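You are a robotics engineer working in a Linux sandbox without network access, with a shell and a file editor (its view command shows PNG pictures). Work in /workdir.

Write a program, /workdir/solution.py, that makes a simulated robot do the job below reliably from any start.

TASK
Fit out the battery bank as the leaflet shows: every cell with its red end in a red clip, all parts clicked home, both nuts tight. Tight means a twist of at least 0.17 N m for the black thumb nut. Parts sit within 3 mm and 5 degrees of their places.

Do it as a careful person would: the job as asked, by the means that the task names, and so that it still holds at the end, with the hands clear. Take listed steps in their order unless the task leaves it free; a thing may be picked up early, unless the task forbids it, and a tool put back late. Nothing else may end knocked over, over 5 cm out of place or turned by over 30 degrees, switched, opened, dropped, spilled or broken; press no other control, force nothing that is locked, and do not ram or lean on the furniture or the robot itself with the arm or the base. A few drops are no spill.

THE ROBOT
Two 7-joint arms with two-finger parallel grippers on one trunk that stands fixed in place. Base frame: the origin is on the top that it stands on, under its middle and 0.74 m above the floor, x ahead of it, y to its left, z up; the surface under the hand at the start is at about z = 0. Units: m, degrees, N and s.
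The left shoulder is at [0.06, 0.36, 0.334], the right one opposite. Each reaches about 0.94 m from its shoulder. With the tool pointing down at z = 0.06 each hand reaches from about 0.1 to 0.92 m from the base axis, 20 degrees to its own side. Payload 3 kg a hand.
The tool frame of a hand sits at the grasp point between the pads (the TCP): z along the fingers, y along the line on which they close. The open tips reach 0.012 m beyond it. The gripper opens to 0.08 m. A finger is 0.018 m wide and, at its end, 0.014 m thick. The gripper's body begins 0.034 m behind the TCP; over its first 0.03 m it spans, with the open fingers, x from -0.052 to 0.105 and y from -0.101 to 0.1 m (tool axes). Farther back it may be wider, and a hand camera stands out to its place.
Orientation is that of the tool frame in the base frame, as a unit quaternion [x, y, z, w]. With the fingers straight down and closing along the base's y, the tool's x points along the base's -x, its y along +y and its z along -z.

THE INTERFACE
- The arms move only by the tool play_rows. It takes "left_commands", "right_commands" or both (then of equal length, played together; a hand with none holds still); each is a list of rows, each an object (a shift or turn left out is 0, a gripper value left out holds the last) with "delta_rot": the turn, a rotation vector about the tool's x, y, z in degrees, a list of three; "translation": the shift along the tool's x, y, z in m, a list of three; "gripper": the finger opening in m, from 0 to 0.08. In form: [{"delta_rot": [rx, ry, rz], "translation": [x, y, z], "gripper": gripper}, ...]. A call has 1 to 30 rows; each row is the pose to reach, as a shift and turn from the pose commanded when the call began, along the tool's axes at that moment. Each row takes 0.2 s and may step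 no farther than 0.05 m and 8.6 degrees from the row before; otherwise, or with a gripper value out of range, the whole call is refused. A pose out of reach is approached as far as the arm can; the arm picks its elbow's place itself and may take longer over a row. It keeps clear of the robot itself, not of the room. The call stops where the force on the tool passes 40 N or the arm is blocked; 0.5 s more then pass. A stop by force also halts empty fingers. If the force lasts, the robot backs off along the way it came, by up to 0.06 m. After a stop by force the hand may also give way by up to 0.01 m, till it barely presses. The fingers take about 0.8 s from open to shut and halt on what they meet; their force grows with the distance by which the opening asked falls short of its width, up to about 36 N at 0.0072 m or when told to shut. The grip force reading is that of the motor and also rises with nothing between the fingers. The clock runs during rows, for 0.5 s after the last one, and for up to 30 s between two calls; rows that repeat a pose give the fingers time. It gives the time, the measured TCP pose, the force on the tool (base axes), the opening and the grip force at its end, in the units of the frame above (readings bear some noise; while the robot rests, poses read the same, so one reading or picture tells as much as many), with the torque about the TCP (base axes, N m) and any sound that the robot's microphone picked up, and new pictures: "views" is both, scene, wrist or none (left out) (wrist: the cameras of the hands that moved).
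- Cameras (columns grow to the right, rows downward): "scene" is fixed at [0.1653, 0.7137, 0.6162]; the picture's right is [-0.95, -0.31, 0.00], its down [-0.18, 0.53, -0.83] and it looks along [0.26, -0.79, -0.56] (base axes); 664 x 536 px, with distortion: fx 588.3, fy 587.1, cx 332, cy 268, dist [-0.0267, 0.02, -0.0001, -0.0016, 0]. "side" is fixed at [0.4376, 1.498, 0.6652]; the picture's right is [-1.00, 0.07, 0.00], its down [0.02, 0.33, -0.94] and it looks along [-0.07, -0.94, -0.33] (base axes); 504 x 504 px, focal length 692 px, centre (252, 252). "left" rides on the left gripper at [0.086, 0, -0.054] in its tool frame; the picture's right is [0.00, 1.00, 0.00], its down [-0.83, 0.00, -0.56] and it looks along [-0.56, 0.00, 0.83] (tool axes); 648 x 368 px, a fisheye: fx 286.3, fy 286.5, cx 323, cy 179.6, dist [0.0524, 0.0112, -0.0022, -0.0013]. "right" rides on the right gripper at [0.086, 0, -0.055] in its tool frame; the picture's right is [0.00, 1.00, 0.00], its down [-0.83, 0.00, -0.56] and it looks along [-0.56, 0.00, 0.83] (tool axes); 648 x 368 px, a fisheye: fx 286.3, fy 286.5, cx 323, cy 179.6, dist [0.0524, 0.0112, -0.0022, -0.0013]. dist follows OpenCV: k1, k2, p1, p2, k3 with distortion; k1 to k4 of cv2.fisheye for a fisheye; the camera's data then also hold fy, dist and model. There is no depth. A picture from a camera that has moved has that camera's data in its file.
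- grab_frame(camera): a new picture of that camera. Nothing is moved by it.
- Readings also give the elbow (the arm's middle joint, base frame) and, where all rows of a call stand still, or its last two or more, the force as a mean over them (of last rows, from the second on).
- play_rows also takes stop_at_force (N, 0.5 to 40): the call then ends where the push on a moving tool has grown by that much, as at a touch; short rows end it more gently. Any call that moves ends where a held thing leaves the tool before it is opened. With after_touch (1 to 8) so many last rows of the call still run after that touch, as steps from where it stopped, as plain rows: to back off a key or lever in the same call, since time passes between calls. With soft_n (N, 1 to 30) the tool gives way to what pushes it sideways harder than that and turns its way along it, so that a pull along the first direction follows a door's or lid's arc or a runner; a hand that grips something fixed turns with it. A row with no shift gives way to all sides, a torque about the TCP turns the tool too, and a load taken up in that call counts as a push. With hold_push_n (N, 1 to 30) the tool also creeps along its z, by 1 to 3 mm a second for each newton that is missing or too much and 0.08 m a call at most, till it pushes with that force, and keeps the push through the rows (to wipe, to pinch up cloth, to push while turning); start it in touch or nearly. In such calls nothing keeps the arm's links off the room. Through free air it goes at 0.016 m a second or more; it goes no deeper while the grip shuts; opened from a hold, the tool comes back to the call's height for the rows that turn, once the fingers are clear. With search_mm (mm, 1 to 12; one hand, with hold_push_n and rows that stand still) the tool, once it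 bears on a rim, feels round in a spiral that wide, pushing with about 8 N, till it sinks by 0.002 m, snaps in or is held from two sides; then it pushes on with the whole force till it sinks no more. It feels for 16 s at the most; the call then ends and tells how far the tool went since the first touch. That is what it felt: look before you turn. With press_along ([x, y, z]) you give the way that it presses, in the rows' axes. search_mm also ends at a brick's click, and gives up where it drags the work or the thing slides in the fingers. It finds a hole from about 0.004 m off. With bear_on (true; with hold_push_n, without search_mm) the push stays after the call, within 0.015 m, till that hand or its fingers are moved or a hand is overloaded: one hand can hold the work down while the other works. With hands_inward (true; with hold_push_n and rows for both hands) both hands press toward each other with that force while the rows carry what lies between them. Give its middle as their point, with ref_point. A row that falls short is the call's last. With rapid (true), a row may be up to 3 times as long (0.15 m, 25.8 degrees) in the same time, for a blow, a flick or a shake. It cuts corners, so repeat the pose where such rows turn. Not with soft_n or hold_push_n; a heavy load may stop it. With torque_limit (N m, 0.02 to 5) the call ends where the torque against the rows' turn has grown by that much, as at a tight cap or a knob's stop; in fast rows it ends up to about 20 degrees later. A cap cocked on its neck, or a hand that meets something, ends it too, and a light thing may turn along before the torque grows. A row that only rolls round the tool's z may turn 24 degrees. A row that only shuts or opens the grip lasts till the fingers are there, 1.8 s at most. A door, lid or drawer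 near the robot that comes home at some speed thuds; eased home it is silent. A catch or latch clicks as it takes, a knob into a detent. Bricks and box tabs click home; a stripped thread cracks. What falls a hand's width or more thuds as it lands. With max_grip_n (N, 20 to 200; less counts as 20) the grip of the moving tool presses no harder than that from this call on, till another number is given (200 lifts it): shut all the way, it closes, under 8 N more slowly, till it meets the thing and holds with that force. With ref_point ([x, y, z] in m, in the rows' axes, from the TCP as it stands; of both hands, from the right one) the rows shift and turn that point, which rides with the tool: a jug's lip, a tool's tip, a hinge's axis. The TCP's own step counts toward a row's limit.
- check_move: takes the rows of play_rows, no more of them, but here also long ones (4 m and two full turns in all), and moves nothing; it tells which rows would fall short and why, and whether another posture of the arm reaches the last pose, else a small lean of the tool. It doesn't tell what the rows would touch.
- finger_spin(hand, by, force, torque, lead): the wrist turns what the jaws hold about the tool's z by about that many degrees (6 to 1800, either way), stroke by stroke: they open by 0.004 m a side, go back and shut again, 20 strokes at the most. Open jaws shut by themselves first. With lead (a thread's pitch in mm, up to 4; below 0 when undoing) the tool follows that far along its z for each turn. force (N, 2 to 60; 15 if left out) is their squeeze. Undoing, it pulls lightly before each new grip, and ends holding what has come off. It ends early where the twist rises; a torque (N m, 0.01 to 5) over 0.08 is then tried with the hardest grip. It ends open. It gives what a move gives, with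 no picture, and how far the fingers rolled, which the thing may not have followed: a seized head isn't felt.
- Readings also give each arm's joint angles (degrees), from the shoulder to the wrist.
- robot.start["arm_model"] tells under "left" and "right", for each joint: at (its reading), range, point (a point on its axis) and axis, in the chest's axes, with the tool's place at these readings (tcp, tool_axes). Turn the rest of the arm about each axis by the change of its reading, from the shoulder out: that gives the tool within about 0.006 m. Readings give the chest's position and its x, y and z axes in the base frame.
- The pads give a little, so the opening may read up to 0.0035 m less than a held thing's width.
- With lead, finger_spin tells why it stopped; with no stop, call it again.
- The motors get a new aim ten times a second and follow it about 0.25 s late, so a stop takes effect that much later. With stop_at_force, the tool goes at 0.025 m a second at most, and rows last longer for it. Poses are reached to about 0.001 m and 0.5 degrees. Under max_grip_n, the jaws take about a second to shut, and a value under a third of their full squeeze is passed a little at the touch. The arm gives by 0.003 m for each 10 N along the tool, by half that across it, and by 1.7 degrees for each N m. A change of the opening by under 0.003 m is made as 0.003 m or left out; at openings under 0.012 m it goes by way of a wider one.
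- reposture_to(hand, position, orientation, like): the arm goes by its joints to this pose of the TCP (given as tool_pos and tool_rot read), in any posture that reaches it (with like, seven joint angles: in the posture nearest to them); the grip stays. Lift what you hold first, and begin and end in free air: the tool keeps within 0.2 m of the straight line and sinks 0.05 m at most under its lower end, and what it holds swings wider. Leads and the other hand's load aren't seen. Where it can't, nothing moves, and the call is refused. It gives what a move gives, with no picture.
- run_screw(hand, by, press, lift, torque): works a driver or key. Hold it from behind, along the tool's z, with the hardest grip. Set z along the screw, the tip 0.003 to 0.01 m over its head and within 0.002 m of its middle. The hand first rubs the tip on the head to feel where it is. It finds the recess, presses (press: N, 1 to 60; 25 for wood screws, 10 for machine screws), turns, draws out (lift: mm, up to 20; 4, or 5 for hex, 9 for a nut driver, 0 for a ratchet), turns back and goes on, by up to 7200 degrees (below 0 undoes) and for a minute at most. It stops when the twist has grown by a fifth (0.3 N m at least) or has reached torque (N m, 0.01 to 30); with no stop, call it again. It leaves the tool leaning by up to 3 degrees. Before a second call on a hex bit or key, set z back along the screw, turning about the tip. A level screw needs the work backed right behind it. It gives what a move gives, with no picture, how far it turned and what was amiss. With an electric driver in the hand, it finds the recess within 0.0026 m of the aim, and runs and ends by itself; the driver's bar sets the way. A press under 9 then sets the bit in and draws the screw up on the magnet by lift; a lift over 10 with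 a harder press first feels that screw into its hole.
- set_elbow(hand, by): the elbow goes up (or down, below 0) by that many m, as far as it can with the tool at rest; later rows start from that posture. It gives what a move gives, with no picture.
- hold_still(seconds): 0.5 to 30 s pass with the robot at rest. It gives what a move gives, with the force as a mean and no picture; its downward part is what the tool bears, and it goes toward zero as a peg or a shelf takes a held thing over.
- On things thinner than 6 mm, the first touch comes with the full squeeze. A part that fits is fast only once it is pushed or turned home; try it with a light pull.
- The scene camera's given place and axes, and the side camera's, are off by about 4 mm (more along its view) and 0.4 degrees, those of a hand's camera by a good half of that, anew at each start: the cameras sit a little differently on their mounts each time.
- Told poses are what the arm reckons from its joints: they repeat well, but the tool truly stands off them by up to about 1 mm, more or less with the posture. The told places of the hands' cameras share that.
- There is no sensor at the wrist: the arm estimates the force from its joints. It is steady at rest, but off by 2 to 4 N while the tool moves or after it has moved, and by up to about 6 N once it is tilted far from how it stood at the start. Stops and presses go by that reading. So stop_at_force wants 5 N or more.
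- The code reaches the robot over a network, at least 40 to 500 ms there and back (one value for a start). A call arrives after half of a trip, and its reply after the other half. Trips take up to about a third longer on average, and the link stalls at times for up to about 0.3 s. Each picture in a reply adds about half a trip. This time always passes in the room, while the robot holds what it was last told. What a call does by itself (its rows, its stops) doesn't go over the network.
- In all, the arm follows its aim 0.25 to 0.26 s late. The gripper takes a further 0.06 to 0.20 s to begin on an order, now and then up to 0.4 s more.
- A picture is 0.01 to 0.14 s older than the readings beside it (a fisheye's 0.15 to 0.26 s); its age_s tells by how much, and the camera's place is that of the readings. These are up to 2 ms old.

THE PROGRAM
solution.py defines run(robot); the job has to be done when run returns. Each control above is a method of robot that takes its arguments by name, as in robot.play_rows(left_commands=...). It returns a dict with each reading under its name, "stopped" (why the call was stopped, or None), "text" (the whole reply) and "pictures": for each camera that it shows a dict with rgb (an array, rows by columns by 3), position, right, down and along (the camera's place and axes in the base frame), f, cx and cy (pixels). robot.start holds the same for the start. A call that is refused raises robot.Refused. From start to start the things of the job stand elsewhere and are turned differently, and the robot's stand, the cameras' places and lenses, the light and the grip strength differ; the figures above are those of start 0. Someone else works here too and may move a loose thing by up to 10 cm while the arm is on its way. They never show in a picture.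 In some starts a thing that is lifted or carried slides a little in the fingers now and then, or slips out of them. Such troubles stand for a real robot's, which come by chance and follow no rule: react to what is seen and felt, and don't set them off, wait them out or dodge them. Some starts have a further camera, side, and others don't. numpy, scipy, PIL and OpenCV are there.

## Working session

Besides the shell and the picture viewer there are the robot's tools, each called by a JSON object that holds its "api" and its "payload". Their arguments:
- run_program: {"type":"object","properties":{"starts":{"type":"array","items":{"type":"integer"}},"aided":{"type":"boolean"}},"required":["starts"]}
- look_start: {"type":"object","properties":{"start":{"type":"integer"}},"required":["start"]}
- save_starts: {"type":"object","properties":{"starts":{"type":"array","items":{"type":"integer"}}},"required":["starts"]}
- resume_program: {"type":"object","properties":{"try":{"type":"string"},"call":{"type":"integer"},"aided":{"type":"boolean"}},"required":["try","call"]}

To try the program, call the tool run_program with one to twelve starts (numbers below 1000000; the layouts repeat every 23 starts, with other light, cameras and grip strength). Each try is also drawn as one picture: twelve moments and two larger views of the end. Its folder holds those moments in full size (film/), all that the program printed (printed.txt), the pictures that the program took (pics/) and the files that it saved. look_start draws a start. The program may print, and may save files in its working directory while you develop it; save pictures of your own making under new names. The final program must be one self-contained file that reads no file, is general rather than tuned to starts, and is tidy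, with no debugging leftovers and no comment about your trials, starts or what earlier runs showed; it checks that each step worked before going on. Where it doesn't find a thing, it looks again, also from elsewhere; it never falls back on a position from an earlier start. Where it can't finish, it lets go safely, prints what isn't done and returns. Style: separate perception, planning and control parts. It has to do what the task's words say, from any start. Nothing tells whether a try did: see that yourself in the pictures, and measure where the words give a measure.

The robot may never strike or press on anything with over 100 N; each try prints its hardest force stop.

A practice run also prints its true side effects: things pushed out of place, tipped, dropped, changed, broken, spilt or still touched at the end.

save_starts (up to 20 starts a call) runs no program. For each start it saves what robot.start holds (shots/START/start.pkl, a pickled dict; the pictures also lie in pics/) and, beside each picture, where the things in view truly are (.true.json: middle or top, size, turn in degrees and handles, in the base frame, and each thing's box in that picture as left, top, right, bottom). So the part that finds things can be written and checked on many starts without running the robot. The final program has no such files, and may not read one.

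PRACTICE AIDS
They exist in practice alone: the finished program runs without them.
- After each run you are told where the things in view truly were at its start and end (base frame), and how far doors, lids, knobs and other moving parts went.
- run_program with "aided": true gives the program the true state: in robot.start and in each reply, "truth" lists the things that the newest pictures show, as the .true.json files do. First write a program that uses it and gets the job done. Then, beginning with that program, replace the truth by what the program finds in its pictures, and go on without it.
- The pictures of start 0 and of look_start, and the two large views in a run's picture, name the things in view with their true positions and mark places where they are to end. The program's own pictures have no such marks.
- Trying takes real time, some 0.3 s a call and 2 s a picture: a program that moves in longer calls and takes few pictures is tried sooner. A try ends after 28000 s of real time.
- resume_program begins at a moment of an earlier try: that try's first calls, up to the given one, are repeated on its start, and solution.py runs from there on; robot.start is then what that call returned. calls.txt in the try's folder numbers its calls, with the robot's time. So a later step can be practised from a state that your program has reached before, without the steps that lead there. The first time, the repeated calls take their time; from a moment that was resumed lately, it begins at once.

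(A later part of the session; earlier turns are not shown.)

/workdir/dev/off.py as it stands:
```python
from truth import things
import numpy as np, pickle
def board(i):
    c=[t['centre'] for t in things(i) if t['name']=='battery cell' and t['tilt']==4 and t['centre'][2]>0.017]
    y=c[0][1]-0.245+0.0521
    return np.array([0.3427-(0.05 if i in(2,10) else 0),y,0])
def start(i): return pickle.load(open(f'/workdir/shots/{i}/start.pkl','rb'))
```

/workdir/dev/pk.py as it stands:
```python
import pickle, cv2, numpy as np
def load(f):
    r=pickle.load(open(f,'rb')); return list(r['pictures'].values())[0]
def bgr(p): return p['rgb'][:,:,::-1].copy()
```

```bash
cd /workdir; cat src/30_camera.py src/32_fit.py dev/ld.py dev/vis.py
```

```text
# ======================================================================================
# Perception: pictures
# ======================================================================================

class View:
    """A picture with the camera that took it."""

    def __init__(self, picture, correction=np.eye(4)):
        self.rgb = np.asarray(picture["rgb"], np.float32)
        self.height, self.width = self.rgb.shape[:2]
        self.focal = np.array([picture["f"], picture.get("fy", picture["f"])])
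        self.centre = np.array([picture["cx"], picture["cy"]])
        self.fisheye = picture.get("model") == "fisheye"
        self.dist = np.asarray(picture.get("dist", np.zeros(5)), float)
        u, _, v = np.linalg.svd(np.c_[picture["right"], picture["down"], picture["along"]])
        self.told = frame(picture["position"], u @ v)
        self.pose = self.told @ correction
        self.picture, self.blockers = picture, []
        self.cache = {}

    @property
    def eye(self):
        return self.pose[:3, 3]

    def project(self, points, pose=None):
        pose = self.pose if pose is None else pose
        c = (np.asarray(points, float) - pose[:3, 3]) @ pose[:3, :3]
        k = self.dist
        if self.fisheye:
            r = np.hypot(c[..., 0], c[..., 1]) + 1e-12
            angle = np.minimum(np.arctan2(r, c[..., 2]), 1.5)
            a2 = angle * angle
            plane = c[..., :2] * (angle * (1 + a2 * (k[0] + a2 * (k[1] + a2 * (k[2] + a2 * k[3])))) / r)[..., None]
        else:
            plane = c[..., :2] / np.maximum(c[..., 2:], 1e-3)
            r2 = np.minimum((plane ** 2).sum(-1, keepdims=True), 1.5)
            plane = plane * (1 + r2 * (k[0] + r2 * k[1]) + 2 * plane @ k[[3, 2]][:, None]) + r2 * k[[3, 2]]
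        return plane * self.focal + self.centre

    def rays(self, pixels):
        """Unit directions (base frame) of a hand camera's pixels."""
        plane = (np.asarray(pixels, float) - self.centre) / self.focal
        r = np.linalg.norm(plane, axis=-1, keepdims=True) + 1e-12
        angle, k = r, self.dist
        for _ in range(6):
            a2 = angle * angle
            angle = r / (1 + a2 * (k[0] + a2 * (k[1] + a2 * (k[2] + a2 * k[3]))))
        return np.concatenate([plane / r * np.sin(angle), np.cos(angle)], -1) @ self.pose[:3, :3].T

    def on_level(self, pixels, height):
        """Where the rays of these pixels meet a level plane."""
        rays = self.rays(pixels)
        return self.eye + rays * (height - self.eye[2]) / np.minimum(rays[..., 2:], -1e-3)

    def inside(self, pixels, border=3):
        within = ((pixels >= border) & (pixels < np.array([self.width, self.height]) - 1 - border)).all(-1)
        return within & (np.linalg.norm(pixels - self.centre, axis=-1) < 0.49 * self.width if self.fisheye else True)

    def sees(self, points):
        """Which points are in the picture and behind none of the known things."""
        free = self.inside(self.project(points))
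        for shape, pose in self.blockers:
            back = inv(pose)
            free &= ~shape.hides(apply(back, points), apply(back, self.eye)).any(1)
        return free

    def sample(self, pixels, image=None):
        image = self.rgb if image is None else image
        flat = pixels.reshape(-1, 2).astype(np.float32)
        grid = np.r_[flat, np.zeros((-len(flat) % 1024, 2), np.float32)].reshape(-1, 1024, 2)
        values = cv2.remap(image, grid, None, cv2.INTER_LINEAR, borderMode=cv2.BORDER_REPLICATE)
        return values.reshape((-1,) + image.shape[2:])[:len(flat)].reshape(pixels.shape[:-1] + image.shape[2:])

    def plan(self, pose, xs, ys, height, image=None):
        """The picture laid out on a level grid of the given frame, and where it is valid."""
        grid = np.stack(np.broadcast_arrays(xs[:, None], ys[None, :], height), -1)
        pixels = self.project(apply(pose, grid))
        return self.sample(pixels, image), self.inside(pixels)

    def paint(self, shape, pose, mask=None, tags=None):
        """Adds the pixels that a shape covers to a mask."""
        mask = np.zeros((self.height, self.width), np.uint8) if mask is None else mask
        steps = np.linspace(0, 1, 6)[:, None, None]
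        for s in shape.solids:
            if tags is None or s.tag in tags:
                middle = (s.low + s.high) / 2
                corners = s.corners + np.sign(s.corners - middle) * s.rounding * 0.7
                points = corners[s.edges[:, 0]] * steps + corners[s.edges[:, 1]] * (1 - steps)
                pixels = self.project(apply(pose, points.reshape(-1, 3)))
                cv2.fillConvexPoly(mask, cv2.convexHull(np.round(pixels * 8).astype(np.int32)), 1, shift=3)
        return mask

    def gradients(self):
        """The colour gradients (along columns, along rows) and the level that a true edge exceeds."""
        if "gradients" not in self.cache:
            soft = cv2.GaussianBlur(self.rgb, (0, 0), 0.8)
            gx, gy = (cv2.Scharr(soft, -1, a, b, scale=1 / 32) for a, b in ((1, 0), (0, 1)))
            grain = np.percentile(np.linalg.norm(gx, axis=2)[40:-40, 80:-80], 40)
            level = 1.7 * grain + 0.018 * cv2.blur(soft.mean(2), (7, 7))
            self.cache["gradients"] = gx, gy, level.astype(np.float32)
        return self.cache["gradients"]
# ======================================================================================
# Perception: fitting shapes to pictures
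# ======================================================================================

def edge_samples(view, shape, pose, tags=None):
    """The shape's edges as this view should show them: index, point, pixel, pixel normal, is-outline."""
    index, points, outward, outline = shape.visible_edges(apply(inv(pose), view.eye))
    placed = apply(pose, points)
    keep = view.sees(placed) & (np.isin(shape.tags[index], tags) if tags else True)
    index, points, outward, outline, placed = (v[keep] for v in (index, points, outward, outline, placed))
    pixels = view.project(placed)
    along = view.project(placed + shape.tangents[index] @ pose[:3, :3].T * 1e-4) - pixels
    normals = unit(along[:, ::-1] * [1, -1])
    out = view.project(placed + outward @ pose[:3, :3].T * 1e-4) - pixels
    normals[(normals * out).sum(1) < 0] *= -1
    return index, points, pixels, normals, outline


def edge_strength(view, pixels, normals, offsets):
    """How clear an edge runs across each normal at each offset, as a multiple of the picture's grain."""
    gx, gy, level = view.gradients()
    along = normals[:, ::-1] * [1, -1]
    spots = (pixels[:, None, None] + offsets[None, :, None, None] * normals[:, None, None]
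             + np.array([-1.0, 0.0, 1.0])[None, None, :, None] * along[:, None, None])
    x, y = view.sample(spots, gx).mean(2), view.sample(spots, gy).mean(2)
    across = np.linalg.norm(x * normals[:, None, :1] + y * normals[:, None, 1:], axis=2)
    lengthwise = np.linalg.norm(x * along[:, None, :1] + y * along[:, None, 1:], axis=2)
    return np.maximum(across - 0.7 * lengthwise, 0) / view.sample(pixels, level)[:, None]


def nearest_edges(view, pixels, normals, reach):
    """The offset along each normal of the likeliest edge within reach, and its weight."""
    offsets = np.arange(-reach - 0.5, reach + 0.6, 0.5)
    strength = edge_strength(view, pixels, normals, offsets)
    before, here, after = strength[:, :-2], strength[:, 1:-1], strength[:, 2:]
    merit = np.where((here >= before) & (here > after) & (here > 0.8),
                     np.log(here + 0.3) * 0.6 + 3 - (offsets[1:-1] / reach) ** 2, 0)
    rows, best = np.arange(len(pixels)), merit.argmax(1)
    a, b, c = before[rows, best], here[rows, best], after[rows, best]
    found = merit[rows, best] > 0
    return (offsets[1:-1][best] + np.where(found, 0.25 * (a - c) / (a - 2 * b + c - 1e-9), 0),
            np.where(found, np.clip(b / 2.5, 0, 1), 0))


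def refine(views, shape, pose, reaches=(4, 3, 2, 1.5, 1.5), prior=None, tags=None):
    """Moves the shape till its edges lie on those in the pictures.

    prior(pose) gives further residuals, in standard deviations. Returns the pose and its covariance.
    """
    nudges = [twist(row) for row in np.eye(6) * 1e-5]
    damping = np.diag(1 / np.array([0.004] * 3 + [0.2] * 3) ** 2)
    normal = damping
    for reach in reaches:
        rows, misses, weights = [np.zeros((0, 6))], [np.zeros(0)], [np.zeros(0)]
        for view in views:
            _, points, pixels, normals, outline = edge_samples(view, shape, pose, tags)
            if len(points):
                offsets, weight = nearest_edges(view, pixels, normals, reach)
                rows.append(np.stack([((view.project(apply(pose @ nudge, points)) - pixels) * normals).sum(1)
                                      for nudge in nudges], 1) / 1e-5)
                misses.append(offsets)
                weights.append(weight * np.where(outline, 1.0, 0.5))
        rows, misses, weights = np.concatenate(rows), np.concatenate(misses), np.concatenate(weights)
        known, slopes = np.zeros(0), np.zeros((0, 6))
        if prior:
            known = prior(pose)
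            slopes = np.stack([prior(pose @ nudge) - known for nudge in nudges], 1) / 1e-5
        step = np.zeros(6)
        for _ in range(4):
            w = weights / (1 + ((misses - rows @ step) / (0.35 * reach)) ** 2) / (0.5 * reach) ** 2
            normal = rows.T @ (rows * w[:, None]) + slopes.T @ slopes + damping
            step = np.linalg.solve(normal, rows.T @ (w * misses) - slopes.T @ known)
        pose = pose @ twist(step)
    return pose, np.linalg.inv(normal)


def support(views, shape, pose, tags=None, outline_only=False):
    """For each edge sample in sight: from -1 (the picture shows no edge there) to 1 (it does)."""
    votes = [np.zeros(0)]
    for view in views:
        _, _, pixels, normals, outline = edge_samples(view, shape, pose, tags)
        if len(pixels):
            strength = edge_strength(view, pixels, normals, np.array([-2.2, -0.7, 0.0, 0.7, 2.2]))
            peak, flank = strength[:, 1:4].max(1), strength[:, [0, 4]].max(1)
            vote = np.clip(np.log(np.maximum(peak - 0.5 * np.maximum(flank - peak, 0), 1e-3) / 1.2) * 1.5, -1, 1)
            votes.append(vote[outline] if outline_only else vote)
    return np.concatenate(votes)


def near_pose(expected, spread):
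    """A prior: the pose lies within this spread (x, y, z, then turns, in its own axes) of another."""
    back = inv(expected)
    return lambda pose: untwist(back @ pose) / spread


def covered(view, sums, solid, poses):
    """For many poses at once: the sum of an evidence map over the pixels that a convex solid covers.

    The map comes summed along its rows, so the area's sum is one along the solid's outline.
    """
    corners = np.einsum("nij,kj->nki", poses[:, :3, :3], solid.corners) + poses[:, None, :3, 3]
    eyes = np.einsum("nij,ni->nj", poses[:, :3, :3], view.eye - poses[:, :3, 3])
    facing = (eyes @ solid.normals.T > solid.offsets).astype(int)
    sense = facing[:, solid.edges[:, 2]] - facing[:, solid.edges[:, 3]]
    which, edge = np.nonzero(sense)
    pixels = view.project(corners)
    a, b = pixels[which, solid.edges[edge, 0]], pixels[which, solid.edges[edge, 1]]
    steps = (np.arange(8)[None, :, None] + 0.5) / 8
    values = view.sample(a[:, None] + (b - a)[:, None] * steps - [0.5, 0], sums).mean(1)
    return np.bincount(which, values * (a - b)[:, 1] * sense[which, edge], len(poses))


def climb(merit, poses, random, rounds, step, swing, level=False):
    """Random hill climbing from many poses at once; level keeps their height and their lean."""
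    best = merit(poses)
    tries = 16
    for scale in np.geomspace(1, 0.12, rounds):
        moves = random.normal(size=(len(poses), tries, 6)) * scale * np.array([step] * 3 + [np.radians(swing)] * 3)
        moves *= random.random(moves.shape) < 0.6
        if level:
            moves[..., 2:5] = 0
        trials = np.repeat(poses[:, None], tries, 1)
        trials[..., :3, 3] += moves[..., :3]
        trials[..., :3, :3] = (Rotation.from_rotvec(moves[..., 3:].reshape(-1, 3)).as_matrix()
                               .reshape(len(poses), tries, 3, 3) @ trials[..., :3, :3])
        merits = merit(trials.reshape(-1, 4, 4)).reshape(len(poses), tries)
        rows, top = np.arange(len(poses)), merits.argmax(1)
        better = merits[rows, top] > best
        poses = np.where(better[:, None, None], trials[rows, top], poses)
        best = np.maximum(best, merits[rows, top])
    order = np.argsort(-best)
    return poses[order], best[order]
import glob,sys
sys.path.insert(0,'/workdir/dev')
exec(open('/workdir/dev/head.py').read())
for _f in sorted(glob.glob('/workdir/src/[1-8]*.py')): exec(compile(open(_f).read(),_f,'exec'))
from off import board as true_board, start as load_start
from truth import things
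from mont import mont
from pk import load as loadpic, bgr
np.set_printoptions(precision=4,suppress=True,linewidth=200)
def data(i):
    return pickle.load(open(sorted(glob.glob(f'/workdir/runs/*_start{i}/data.pkl'))[-1],'rb'))
def overlay(view,items,centre=None,size=120,scale=4,gain=None):
    """items: list of (shape,pose)"""
    if centre is None: centre=view.project(apply(items[0][1],items[0][0].corners.mean(0)))
    x0,y0=np.round(centre-size/2).astype(int)
    im=cv2.warpAffine(view.rgb[:,:,::-1],np.array([[scale,0,-x0*scale],[0,scale,-y0*scale]],float),(size*scale,size*scale),flags=cv2.INTER_CUBIC)
    g=gain or min(3,200/max(np.percentile(im,97),1))
    im=np.ascontiguousarray(np.clip(im*g,0,255).astype(np.uint8))
    for shape,pose in items:
        i,_,px,n,o=edge_samples(view,shape,pose)
        for p,oo in zip(px,o):
            q=(p-[x0,y0])*scale
            cv2.circle(im,(int(q[0]*8),int(q[1]*8)),8,(0,255,0) if oo else (255,255,0),-1,cv2.LINE_AA,3)
    return im
```

```bash
cd /workdir; cat src/40_kinematics.py src/42_clearance.py src/44_routes.py src/46_grasps.py
```

```text
# ======================================================================================
# Planning: the arm and its clearance
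# ======================================================================================

def spin(axis, angles):
    """Rotation matrices about the x (0) or z (2) axis for an array of angles in degrees."""
    a = np.radians(angles)
    i, j = (axis + 1) % 3, (axis + 2) % 3
    R = np.zeros(np.shape(a) + (3, 3))
    R[..., axis, axis] = 1
    R[..., i, i] = R[..., j, j] = np.cos(a)
    R[..., j, i] = np.sin(a)
    R[..., i, j] = -R[..., j, i]
    return R


class ArmModel:
    """Kinematics and bulk of one arm. The left arm is the mirror image of the right one."""

    # Per joint: offset, twist and rise (modified Denavit-Hartenberg), sign and zero of the reading.
    JOINTS = ((0, 0, 0, 1, 0), (0, -90, 0, 1, 0), (0, 90, 0.316, 1, 0), (0.0825, 90, 0, -1, 0),
              (-0.0825, -90, 0.384, 1, 0), (0, 90, 0, -1, 180), (0.088, 90, 0, 1, 45))
    TOOL = shift(z=0.207) @ turn(EZ, 135)
    # Balls that enclose the links: link, x, y, z, radius (mm). Link 0 is the foot.
    BALLS = np.array([
        (0, 0, 0, -285, 68), (0, 0, 0, -250, 63), (0, 0, 0, -215, 60), (0, -75, 0, -290, 72),
        (1, 0, 0, -175, 60), (1, 0, 0, -135, 60), (1, 0, -22, -95, 60), (1, 0, -50, -50, 58),
        (1, 0, -72, 0, 59), (1, 0, -25, 0, 60),
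        (2, 0, 0, 25, 60), (2, 0, 0, 72, 59), (2, 0, -50, 50, 58), (2, 0, -95, 22, 60),
        (2, 0, -135, 0, 60), (2, 0, -178, 0, 60),
        (3, 0, 0, -100, 60), (3, 10, 10, -58, 60), (3, 48, 38, -25, 58), (3, 82, 58, 0, 57),
        (3, 82, 20, 0, 58),
        (4, 0, 0, 20, 58), (4, 0, 0, 58, 57), (4, -35, 25, 38, 58), (4, -72, 58, 10, 60),
        (4, -82, 100, 0, 60),
        (5, 0, 0, -240, 58), (5, 0, 12, -200, 58), (5, 0, 50, -160, 44), (5, 0, 75, -122, 36),
        (5, 0, 87, -85, 34), (5, 0, 88, -48, 40), (5, 0, 82, 0, 50), (5, 0, 40, 0, 52),
        (6, 0, 0, 0, 52), (6, 45, 10, 5, 52), (6, 88, 42, 0, 50), (6, 88, 0, 0, 50),
        (6, 88, -35, 0, 48),
        (7, 0, 0, 75, 48), (7, 45, 45, 85, 34)], float)
    LINK = BALLS[:, 0].astype(int)
    RADIUS = BALLS[:, 4] * MM

    def __init__(self, start, hand):
        model = start["arm_model"][hand]
        self.limits = np.array(model["range"], float)
        self.shoulder = np.array(start["chest position"]) + model["point"][0]
        self.mirror = np.array([1.0, -1.0 if hand == "left" else 1.0, 1.0])

    def forward(self, joints):
        """Tool frames (n, 4, 4) and ball centres (n, m, 3) for rows of joint angles."""
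        joints = np.atleast_2d(joints)
        R = np.tile(np.eye(3), (len(joints), 1, 1))
        p = np.zeros((len(joints), 3))
        links = [(R, p)]
        for i, (offset, lean, rise, sign, zero) in enumerate(self.JOINTS):
            R = R @ spin(0, lean)
            p = p + R @ np.array([offset, 0, rise])
            R = R @ spin(2, sign * joints[:, i] + zero)
            links.append((R, p))
        balls = np.stack([links[k][1] + links[k][0] @ (ball[1:4] * MM)
                          for k, ball in zip(self.LINK, self.BALLS)], 1)
        tools = np.tile(np.eye(4), (len(joints), 1, 1))
        tools[:, :3, :3] = R @ self.TOOL[:3, :3] * np.outer(self.mirror, self.mirror)
        tools[:, :3, 3] = (p + R @ self.TOOL[:3, 3]) * self.mirror + self.shoulder
        return tools, balls * self.mirror + self.shoulder

    def tool(self, joints):
        return self.forward(joints)[0][0]

    def spare(self, joints):
        """Degrees left to the nearest joint limit."""
        return np.minimum(joints - self.limits[:, 0], self.limits[:, 1] - joints).min(-1)

    def postures(self, tool, step=3.0, spare=3.0):
        """All postures that reach a tool frame, solved in closed form for a range of wrist rolls."""
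        mirrored = frame((tool[:3, 3] - self.shoulder) * self.mirror,
                         tool[:3, :3] * np.outer(self.mirror, self.mirror)) @ inv(self.TOOL)
        q7 = np.arange(self.limits[6, 0] + spare, self.limits[6, 1] - spare, step)
        R = mirrored[:3, :3] @ spin(2, -(q7 + 45))
        wrist = mirrored[:3, 3] - self.JOINTS[6][0] * R[:, :, 0]
        R6 = R @ spin(0, -90)
        upper, lower = complex(-0.0825, -0.316), complex(-0.0825, 0.384)
        cosine = (abs(upper) ** 2 + abs(lower) ** 2 - (wrist ** 2).sum(1)) / (2 * abs(upper * lower))
        q4 = np.degrees(np.angle(lower / upper) % (2 * np.pi) - np.arccos(np.clip(cosine, -1, 1)))
        back = upper * np.exp(1j * np.radians(q4)) - lower
        seen = -np.einsum("nij,ni->nj", R6, wrist)
        sine = seen[:, 2] / (back.real + 1e-12)
        good = np.tile((abs(cosine) < 1) & (abs(sine) < 1), 2)
        q5 = np.degrees(np.arcsin(np.clip(sine, -1, 1)))
        q5 = np.r_[q5, 180 - q5][good]
        q4, q7, back, seen, R6 = (np.concatenate([v, v])[good] for v in (q4, q7, back, seen, R6))
        t6 = np.degrees(np.arctan2(back.imag, back.real * np.cos(np.radians(q5)))
                        - np.arctan2(seen[:, 1], seen[:, 0]))
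        R3 = R6 @ spin(2, -t6) @ spin(0, -90) @ spin(2, -q5) @ spin(0, 90) @ spin(2, q4) @ spin(0, -90)
        q1 = np.degrees(np.arctan2(R3[:, 1, 2], R3[:, 0, 2]))
        q2 = np.degrees(np.arccos(np.clip(R3[:, 2, 2], -1, 1)))
        q3 = np.degrees(np.arctan2(R3[:, 2, 1], -R3[:, 2, 0]))
        joints = np.r_[np.c_[q1, q2, q3, q4, q5, 180 - t6, q7],
                       np.c_[q1 + 180, -q2, q3 + 180, q4, q5, 180 - t6, q7]]
        joints = (joints - self.limits[:, 0]) % 360 + self.limits[:, 0]
        return joints[self.spare(joints) >= spare]

    def follow(self, joints, tools):
        """The joints along a row of tool frames, moving as little as can be; None if they run out."""
        path = []
        for tool in tools:
            for _ in range(6):
                frames = self.forward(joints + np.r_[np.zeros((1, 7)), np.eye(7) * 0.01])[0]
                error = untwist(inv(frames[0]) @ tool)
                if np.abs(error).max() < 3e-4:
                    break
                steps = inv(frames[0]) @ frames[1:]
                jacobian = np.c_[steps[:, :3, 3], steps[:, 2, 1], steps[:, 0, 2], steps[:, 1, 0]].T / 0.01
                joints = joints + np.clip(np.linalg.lstsq(jacobian, error, rcond=None)[0], -15, 15)
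            else:
                return None
            path.append(joints)
        return np.array(path) if self.spare(np.array(path)).min() > 1.0 else None


FINGER_REACH = 0.012
FULL_OPENING = 0.08
# The hand in its tool frame (mm): x, y and z spans, and the room that each piece wants round it.
# The fingers' pieces are given for one finger, with y from its pad.
HAND_PIECES = (((-25, 25), (-101, 101), (-60, -34), 4), ((-32, 32), (-101, 101), (-104, -55), 4),
               ((-52, -30), (-20, 20), (-88, -42), 4), ((72, 112), (-18, 18), (-82, -42), 4),
               ((30, 80), (-10, 10), (-100, -60), 4))
FINGER_PIECES = (((-9, 9), (0, 14), (-7, 12), 0), ((-9, 9), (2, 20), (-15, -7), 0.5),
                 ((-10.5, 10.5), (2, 26), (-34, -15), 0.5))
# The camera pole between the arms (base frame, mm).
POLE = [box_mm(np.eye(4), (-48, 48), (-48, 48), (0, 90)), box_mm(np.eye(4), (-112, 72), (-38, 38), (80, 115)),
        box_mm(shift(z=0.1) @ turn(EY, -12), (-28, 28), (-28, 28), (0, 560))]


def hand_boxes(opening):
    """The hand's boxes in its tool frame for one or many openings, grown by the room that they want."""
    spans = np.array([piece[:3] for piece in HAND_PIECES + FINGER_PIECES * 2], float) * MM
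    room = np.array([piece[3] for piece in HAND_PIECES + FINGER_PIECES * 2]) * MM
    side = np.repeat([0, 1, -1], [len(HAND_PIECES), len(FINGER_PIECES), len(FINGER_PIECES)])
    boxes = np.zeros(np.shape(opening) + (len(spans), 5, 3))
    boxes[..., :3, :] = np.eye(3)
    boxes[..., 3, :] = spans.mean(2)
    boxes[..., 3, 1] = side * (boxes[..., 3, 1] + np.asarray(opening)[..., None] / 2)
    boxes[..., 4, :] = np.diff(spans)[..., 0] / 2 + room[:, None]
    return boxes


def placed(boxes, frames):
    """Boxes (m, 5, 3) or (n, m, 5, 3) carried by frames (n, 4, 4)."""
    boxes = np.broadcast_to(boxes, (len(frames),) + np.shape(boxes)[-3:])
    out = boxes @ frames[:, None, :3, :3].swapaxes(-1, -2)
    out[..., 3, :] += frames[:, None, :3, 3]
    out[..., 4, :] = boxes[..., 4, :]
    return out


def point_gaps(points, boxes):
    """The distance from each point (..., 3) to each box (m, 5, 3); below 0 inside it."""
    axes = boxes[:, :3].reshape(-1, 3)
    local = (points @ axes.T).reshape(points.shape[:-1] + (len(boxes), 3))
    over = np.abs(local - np.einsum("mij,mj->mi", boxes[:, :3], boxes[:, 3])) - boxes[:, 4]
    return np.sqrt((np.maximum(over, 0) ** 2).sum(-1)) + np.minimum(over.max(-1), 0)


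def box_gaps(a, b):
    """For pairs of boxes: the widest gap along any separating axis; below 0 where they overlap."""
    R = a[:, :3] @ b[:, :3].swapaxes(1, 2)
    size = np.abs(R)
    t = np.einsum("nij,nj->ni", a[:, :3], b[:, 3] - a[:, 3])
    ha, hb = a[:, 4], b[:, 4]
    faces_a = np.abs(t) - ha - np.einsum("nij,nj->ni", size, hb)
    faces_b = np.abs(np.einsum("nij,ni->nj", R, t)) - hb - np.einsum("nij,ni->nj", size, ha)
    p, q = [1, 2, 0], [2, 0, 1]
    edges = (np.abs(t[:, q, None] * R[:, p] - t[:, p, None] * R[:, q])
             - ha[:, p, None] * size[:, q] - ha[:, q, None] * size[:, p]
             - hb[:, None, p] * size[:, :, q] - hb[:, None, q] * size[:, :, p])
    length = np.sqrt(np.maximum(1 - R ** 2, 0))
    edges = np.where(length > 0.05, edges / np.maximum(length, 0.05), -1)
    return np.maximum(np.maximum(faces_a.max(1), faces_b.max(1)), edges.max((1, 2)))


def least_gaps(movers, fixed, enough=0.03):
    """For each set of boxes (n, k, 5, 3): its least gap to any fixed box, up to the gap that is enough."""
    gaps = np.full(len(movers), enough)
    if len(fixed) and len(movers):
        reach = np.linalg.norm(movers[..., 4, :], axis=-1)
        row, piece, other = np.nonzero(point_gaps(movers[..., 3, :], fixed) - reach[..., None] < enough)
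        np.minimum.at(gaps, row, box_gaps(movers[row, piece], fixed[other]))
    return gaps


def floor_gaps(movers):
    """For each set of boxes: the height of its lowest corner."""
    return (movers[..., 3, 2] - (np.abs(movers[..., :3, 2]) * movers[..., 4, :]).sum(-1)).min(-1)


def ball_gaps(movers, centres, radii):
    """For each set of boxes (n, k, 5, 3): its least gap to balls (m, 3) or to its own balls (n, m, 3)."""
    local = (centres[..., None, :, :] - movers[..., 3:4, :]) @ movers[..., :3, :].swapaxes(-1, -2)
    over = np.maximum(np.abs(local) - movers[..., 4:5, :], 0)
    return (np.sqrt((over ** 2).sum(-1)) - radii).min((1, 2))


def foot_boxes(model):
    under = frame(model.shoulder * [1, 1, 0])
    return [box_mm(under, (-155, 20), (-96, 96), (0, 22)), box_mm(under, (0, 60), (-62, 62), (0, 22))]


class Space:
    """What one arm has to keep clear of: boxes, and the balls of the other arm."""

    LINK_ROOM = 0.008
    MOVING = ArmModel.LINK >= 2
    TRUNK, FOREARM = ArmModel.LINK <= 2, ArmModel.LINK >= 5
    BEHIND_WRIST = (ArmModel.LINK <= 4) | ((ArmModel.LINK == 5) & (ArmModel.BALLS[:, 3] < -60))

    def __init__(self, model, boxes, balls=np.zeros((0, 4))):
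        self.model, self.balls = model, balls
        self.boxes = np.array(list(boxes) + POLE + foot_boxes(model))
        self.bench = self.boxes[:len(boxes)]
        tops = self.boxes[:, 3, 2] + (np.abs(self.boxes[:, :3, 2]) * self.boxes[:, 4]).sum(1)
        self.tall = self.boxes[tops > 0.045]

    def beside(self, model, joints, load):
        """This space with another arm standing in it; load is that arm's boxes in its tool frame."""
        tools, balls = model.forward(joints)
        space = Space(self.model, list(placed(load, tools)[0]) + foot_boxes(model), np.c_[balls[0], model.RADIUS])
        space.bench = self.bench
        space.boxes, space.tall = np.r_[self.boxes, space.boxes], np.r_[self.tall, space.tall]
        return space

    def hand_room(self, tools, load, enough=0.03, robot=True):
        """The clearance of a hand's boxes (in its tool frame) at each of the tool frames."""
        movers = placed(load, tools)
        room = np.minimum(least_gaps(movers, self.boxes if robot else self.bench, enough), floor_gaps(movers))
        if robot and len(self.balls):
            room = np.minimum(room, ball_gaps(movers, self.balls[:, :3], self.balls[:, 3]))
        return room

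    def link_room(self, joints, load):
        """The clearance of the arm's links, and of the hand from the arm itself, for each posture."""
        tools, balls = self.model.forward(joints)
        radius = self.model.RADIUS
        centres, size = balls[:, self.MOVING], radius[self.MOVING] + self.LINK_ROOM
        room = (np.minimum(point_gaps(centres, self.tall).min(2), centres[..., 2] - 0.045) - size).min(1)
        if len(self.balls):
            apart = np.linalg.norm(centres[:, :, None] - self.balls[:, :3], axis=-1)
            room = np.minimum(room, (apart - size[:, None] - self.balls[:, 3]).min((1, 2)))
        apart = np.linalg.norm(balls[:, self.TRUNK, None] - balls[:, None, self.FOREARM], axis=-1)
        room = np.minimum(room, (apart - radius[self.TRUNK, None] - radius[self.FOREARM]).min((1, 2)))
        return np.minimum(room, ball_gaps(placed(load, tools), balls[:, self.BEHIND_WRIST], radius[self.BEHIND_WRIST]))

    def room(self, joints, load):
        return np.minimum(self.link_room(joints, load), self.hand_room(self.model.forward(joints)[0], load))


def bench_boxes(board, leaflet):
    """The boxes of all that stays where it is, given the frames of the board and of the leaflet."""
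    half = LEAFLET_WIDTH / 2 + 4
    return (BOARD.boxes(board) + FITTINGS.boxes(board) + [box_mm(board, *zone) for zone in KEEP_OUT]
            + [box_mm(leaflet @ turn(EY, LEAFLET_LEAN), (-3, 160), (-half, half), (0, LEAFLET_HEIGHT + 4))])


READY = np.array([0.0, -45, 0, 135, 0, 90, 0])
# How far the hand may move for one degree of each joint (m), and the seconds that a degree costs.
LEVERS = np.radians([0.7, 0.7, 0.5, 0.5, 0.25, 0.25, 0.13])
PACE = np.array([1.0, 1.0, 1.0, 1.0, 0.7, 0.7, 0.6]) / 25


def effort(a, b):
    """A measure of how long the arm takes from one posture to another."""
    steps = np.abs(np.subtract(b, a)) * PACE
    return steps.max(-1) + 0.15 * steps.sum(-1)


class Router:
    """Finds a way through free air as postures to be passed on straight lines in joint space."""

    ROOM = 0.018

    def __init__(self, space, load, start, goal, seed=0):
        self.space, self.load, self.ends = space, load, np.array([start, goal])
        self.end_room = space.room(self.ends, load) - 0.002
        self.random = np.random.default_rng(seed)

    def free(self, joints):
        """Whether all these postures have room; near its ends a way may have as little as they have."""
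        away = np.abs(joints[:, None] - self.ends) @ LEVERS
        wanted = np.minimum((self.end_room + 0.08 * away).min(1), self.ROOM)
        return (self.space.room(joints, self.load) >= wanted).all()

    def clear(self, a, b):
        line = np.linspace(a, b, int(np.abs(b - a) @ LEVERS / 0.025) + 3)[1:]
        return self.free(line[len(line) // 2 % 7::7]) and self.free(line)

    def route(self, straight=True):
        start, goal = self.ends
        way = [start, goal] if straight and self.clear(start, goal) else self.over_one() or self.grown()
        return way and self.hops(way)

    def over_one(self):
        """A way over one posture, drawn from the middle of the straight way toward the ready posture."""
        start, goal = self.ends
        middles = start + (goal - start) * self.random.random((60, 1))
        pull = self.random.random((60, 1)) * np.array([0.3, 1, 1, 1, 0.7, 0.7, 0])
        middles += (READY - middles) * pull + self.random.normal(size=(60, 7)) * 12
        middles = middles[self.space.model.spare(middles) > 6]
        middles = middles[self.space.room(middles, self.load) > 1.5 * self.ROOM]
        for middle in sorted(middles, key=lambda q: effort(start, q) + effort(q, goal))[:25]:
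            if self.clear(start, middle) and self.clear(middle, goal):
                return [start, middle, goal]
        return None

    def grown(self):
        """A way found by two random trees that grow toward each other."""
        trees = [[[self.ends[0]]], [[self.ends[1]]]]
        low, high = self.space.model.limits.T

        def grow(tree, target, limit):
            branch = min(tree, key=lambda way: effort(way[-1], target))
            tip = branch[-1] + (target - branch[-1]) * min(1, limit / (effort(branch[-1], target) + 1e-9))
            if not self.clear(branch[-1], tip):
                return None
            tree.append(branch + [tip])
            return tree[-1]

        for attempt in range(300):
            side = attempt % 2
            centre = READY if attempt % 3 == 0 else trees[side][self.random.integers(len(trees[side]))][-1]
            target = np.clip(centre + self.random.normal(size=7) * 35, low + 6, high - 6)
            mine = grow(trees[side], target, self.random.uniform(0.4, 2.5))
            other = mine and grow(trees[1 - side], mine[-1], np.inf)
            if other:
                return self.shortened((mine + other[-2::-1])[::1 - 2 * side])
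        return None

    def shortened(self, way):
        kept, at = [way[0]], 0
        while at < len(way) - 1:
            at = next(k for k in range(len(way) - 1, at, -1) if k == at + 1 or self.clear(way[at], way[k]))
            kept.append(way[at])
        return kept

    def hops(self, way):
        """The way's postures after the first, with more put in where the tool would swing wide or dip."""
        hops = []
        for a, b in zip(way, way[1:]):
            points = self.space.model.forward(np.linspace(a, b, 13))[0][:, :3, 3]
            swing = np.linalg.norm(points - np.linspace(points[0], points[-1], 13), axis=1).max()
            if swing > 0.15 or points[:, 2].min() < points[[0, -1], 2].min() - 0.03:
                hops += self.hops([a, (a + b) / 2, b])
            else:
                hops.append(b)
        return hops
# ======================================================================================
# Planning: grasps
# ======================================================================================

class Grasps:
    """Ways to pinch a part: tool frames in the part's frame, with the width and the weakness of each."""

    BITES = (4, 5.5, 7.5, 10, 13, 17)

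    def __init__(self, frames, widths, costs):
        self.frames, self.widths, self.costs = np.reshape(frames, (-1, 4, 4)), np.array(widths), np.array(costs)

    def __getitem__(self, chosen):
        return Grasps(self.frames[chosen], self.widths[chosen], self.costs[chosen])

    @staticmethod
    @functools.cache
    def of(kind):
        rows = []
        for axis, middle, size in kind.pinches:
            half, closing = np.array(size) / 2, np.eye(3)[axis]
            for angle, side in itertools.product(range(0, 360, 15), (1, -1)):
                ahead = turn(closing, angle)[:3, :3] @ np.roll(closing, 1)
                across = np.cross(closing, ahead)
                for aside in (0, -6, 6, -13, 13, -22, 22):
                    if abs(aside) > max(np.abs(across) @ half - 7, 0):
                        continue
                    ends = (np.array([-half, half]) - aside * across) / np.where(np.abs(ahead) < 1e-9, 1e-9, ahead)
                    enter, leave = ends.min(0).max(), ends.max(0).min()
                    for bite in Grasps.BITES:
                        if enter < leave and bite <= leave - enter + 7:
                            point = middle + aside * across + (enter + bite - FINGER_REACH / MM) * ahead
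                            cost = abs(aside) / 12 + 0.12 * abs(bite - min(13, leave - enter + 3))
                            rows.append((aimed(point * MM, ahead, side * closing), size[axis] * MM, cost))
        grasps = Grasps(*zip(*rows))
        hands = placed(hand_boxes(grasps.widths + 0.001), grasps.frames)
        grasps = grasps[least_gaps(hands, np.array(kind.shape.boxes(np.eye(4))), 0.001) > 0]
        twins = kind.twins[:max(len(kind.twins) // 2, 1)]
        return Grasps(twins[:, None] @ grasps.frames, np.tile(grasps.widths, len(twins)), np.tile(grasps.costs, len(twins)))


def swept(boxes, length):
    """The room that a hand's boxes take while it backs away along its z."""
    boxes = boxes.copy()
    boxes[..., 3, 2] -= length / 2
    boxes[..., 4, 2] += length / 2
    return boxes


def loaded(kind, grasp, width):
    """The boxes of a hand and of the part that it holds, in the tool frame."""
    return np.r_[hand_boxes(width), kind.shape.boxes(inv(grasp))]


def lean_of(tools):
    """The degrees by which tools lean from pointing straight down."""
    return np.degrees(np.arccos(np.clip(-tools[..., 2, 2], -1, 1)))


def bearing_of(T):
    """A key that is the same for frames that are turned alike."""
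    return tuple(np.round(T[:3, 1:3].ravel() * 12 + 0.1).astype(int))
```

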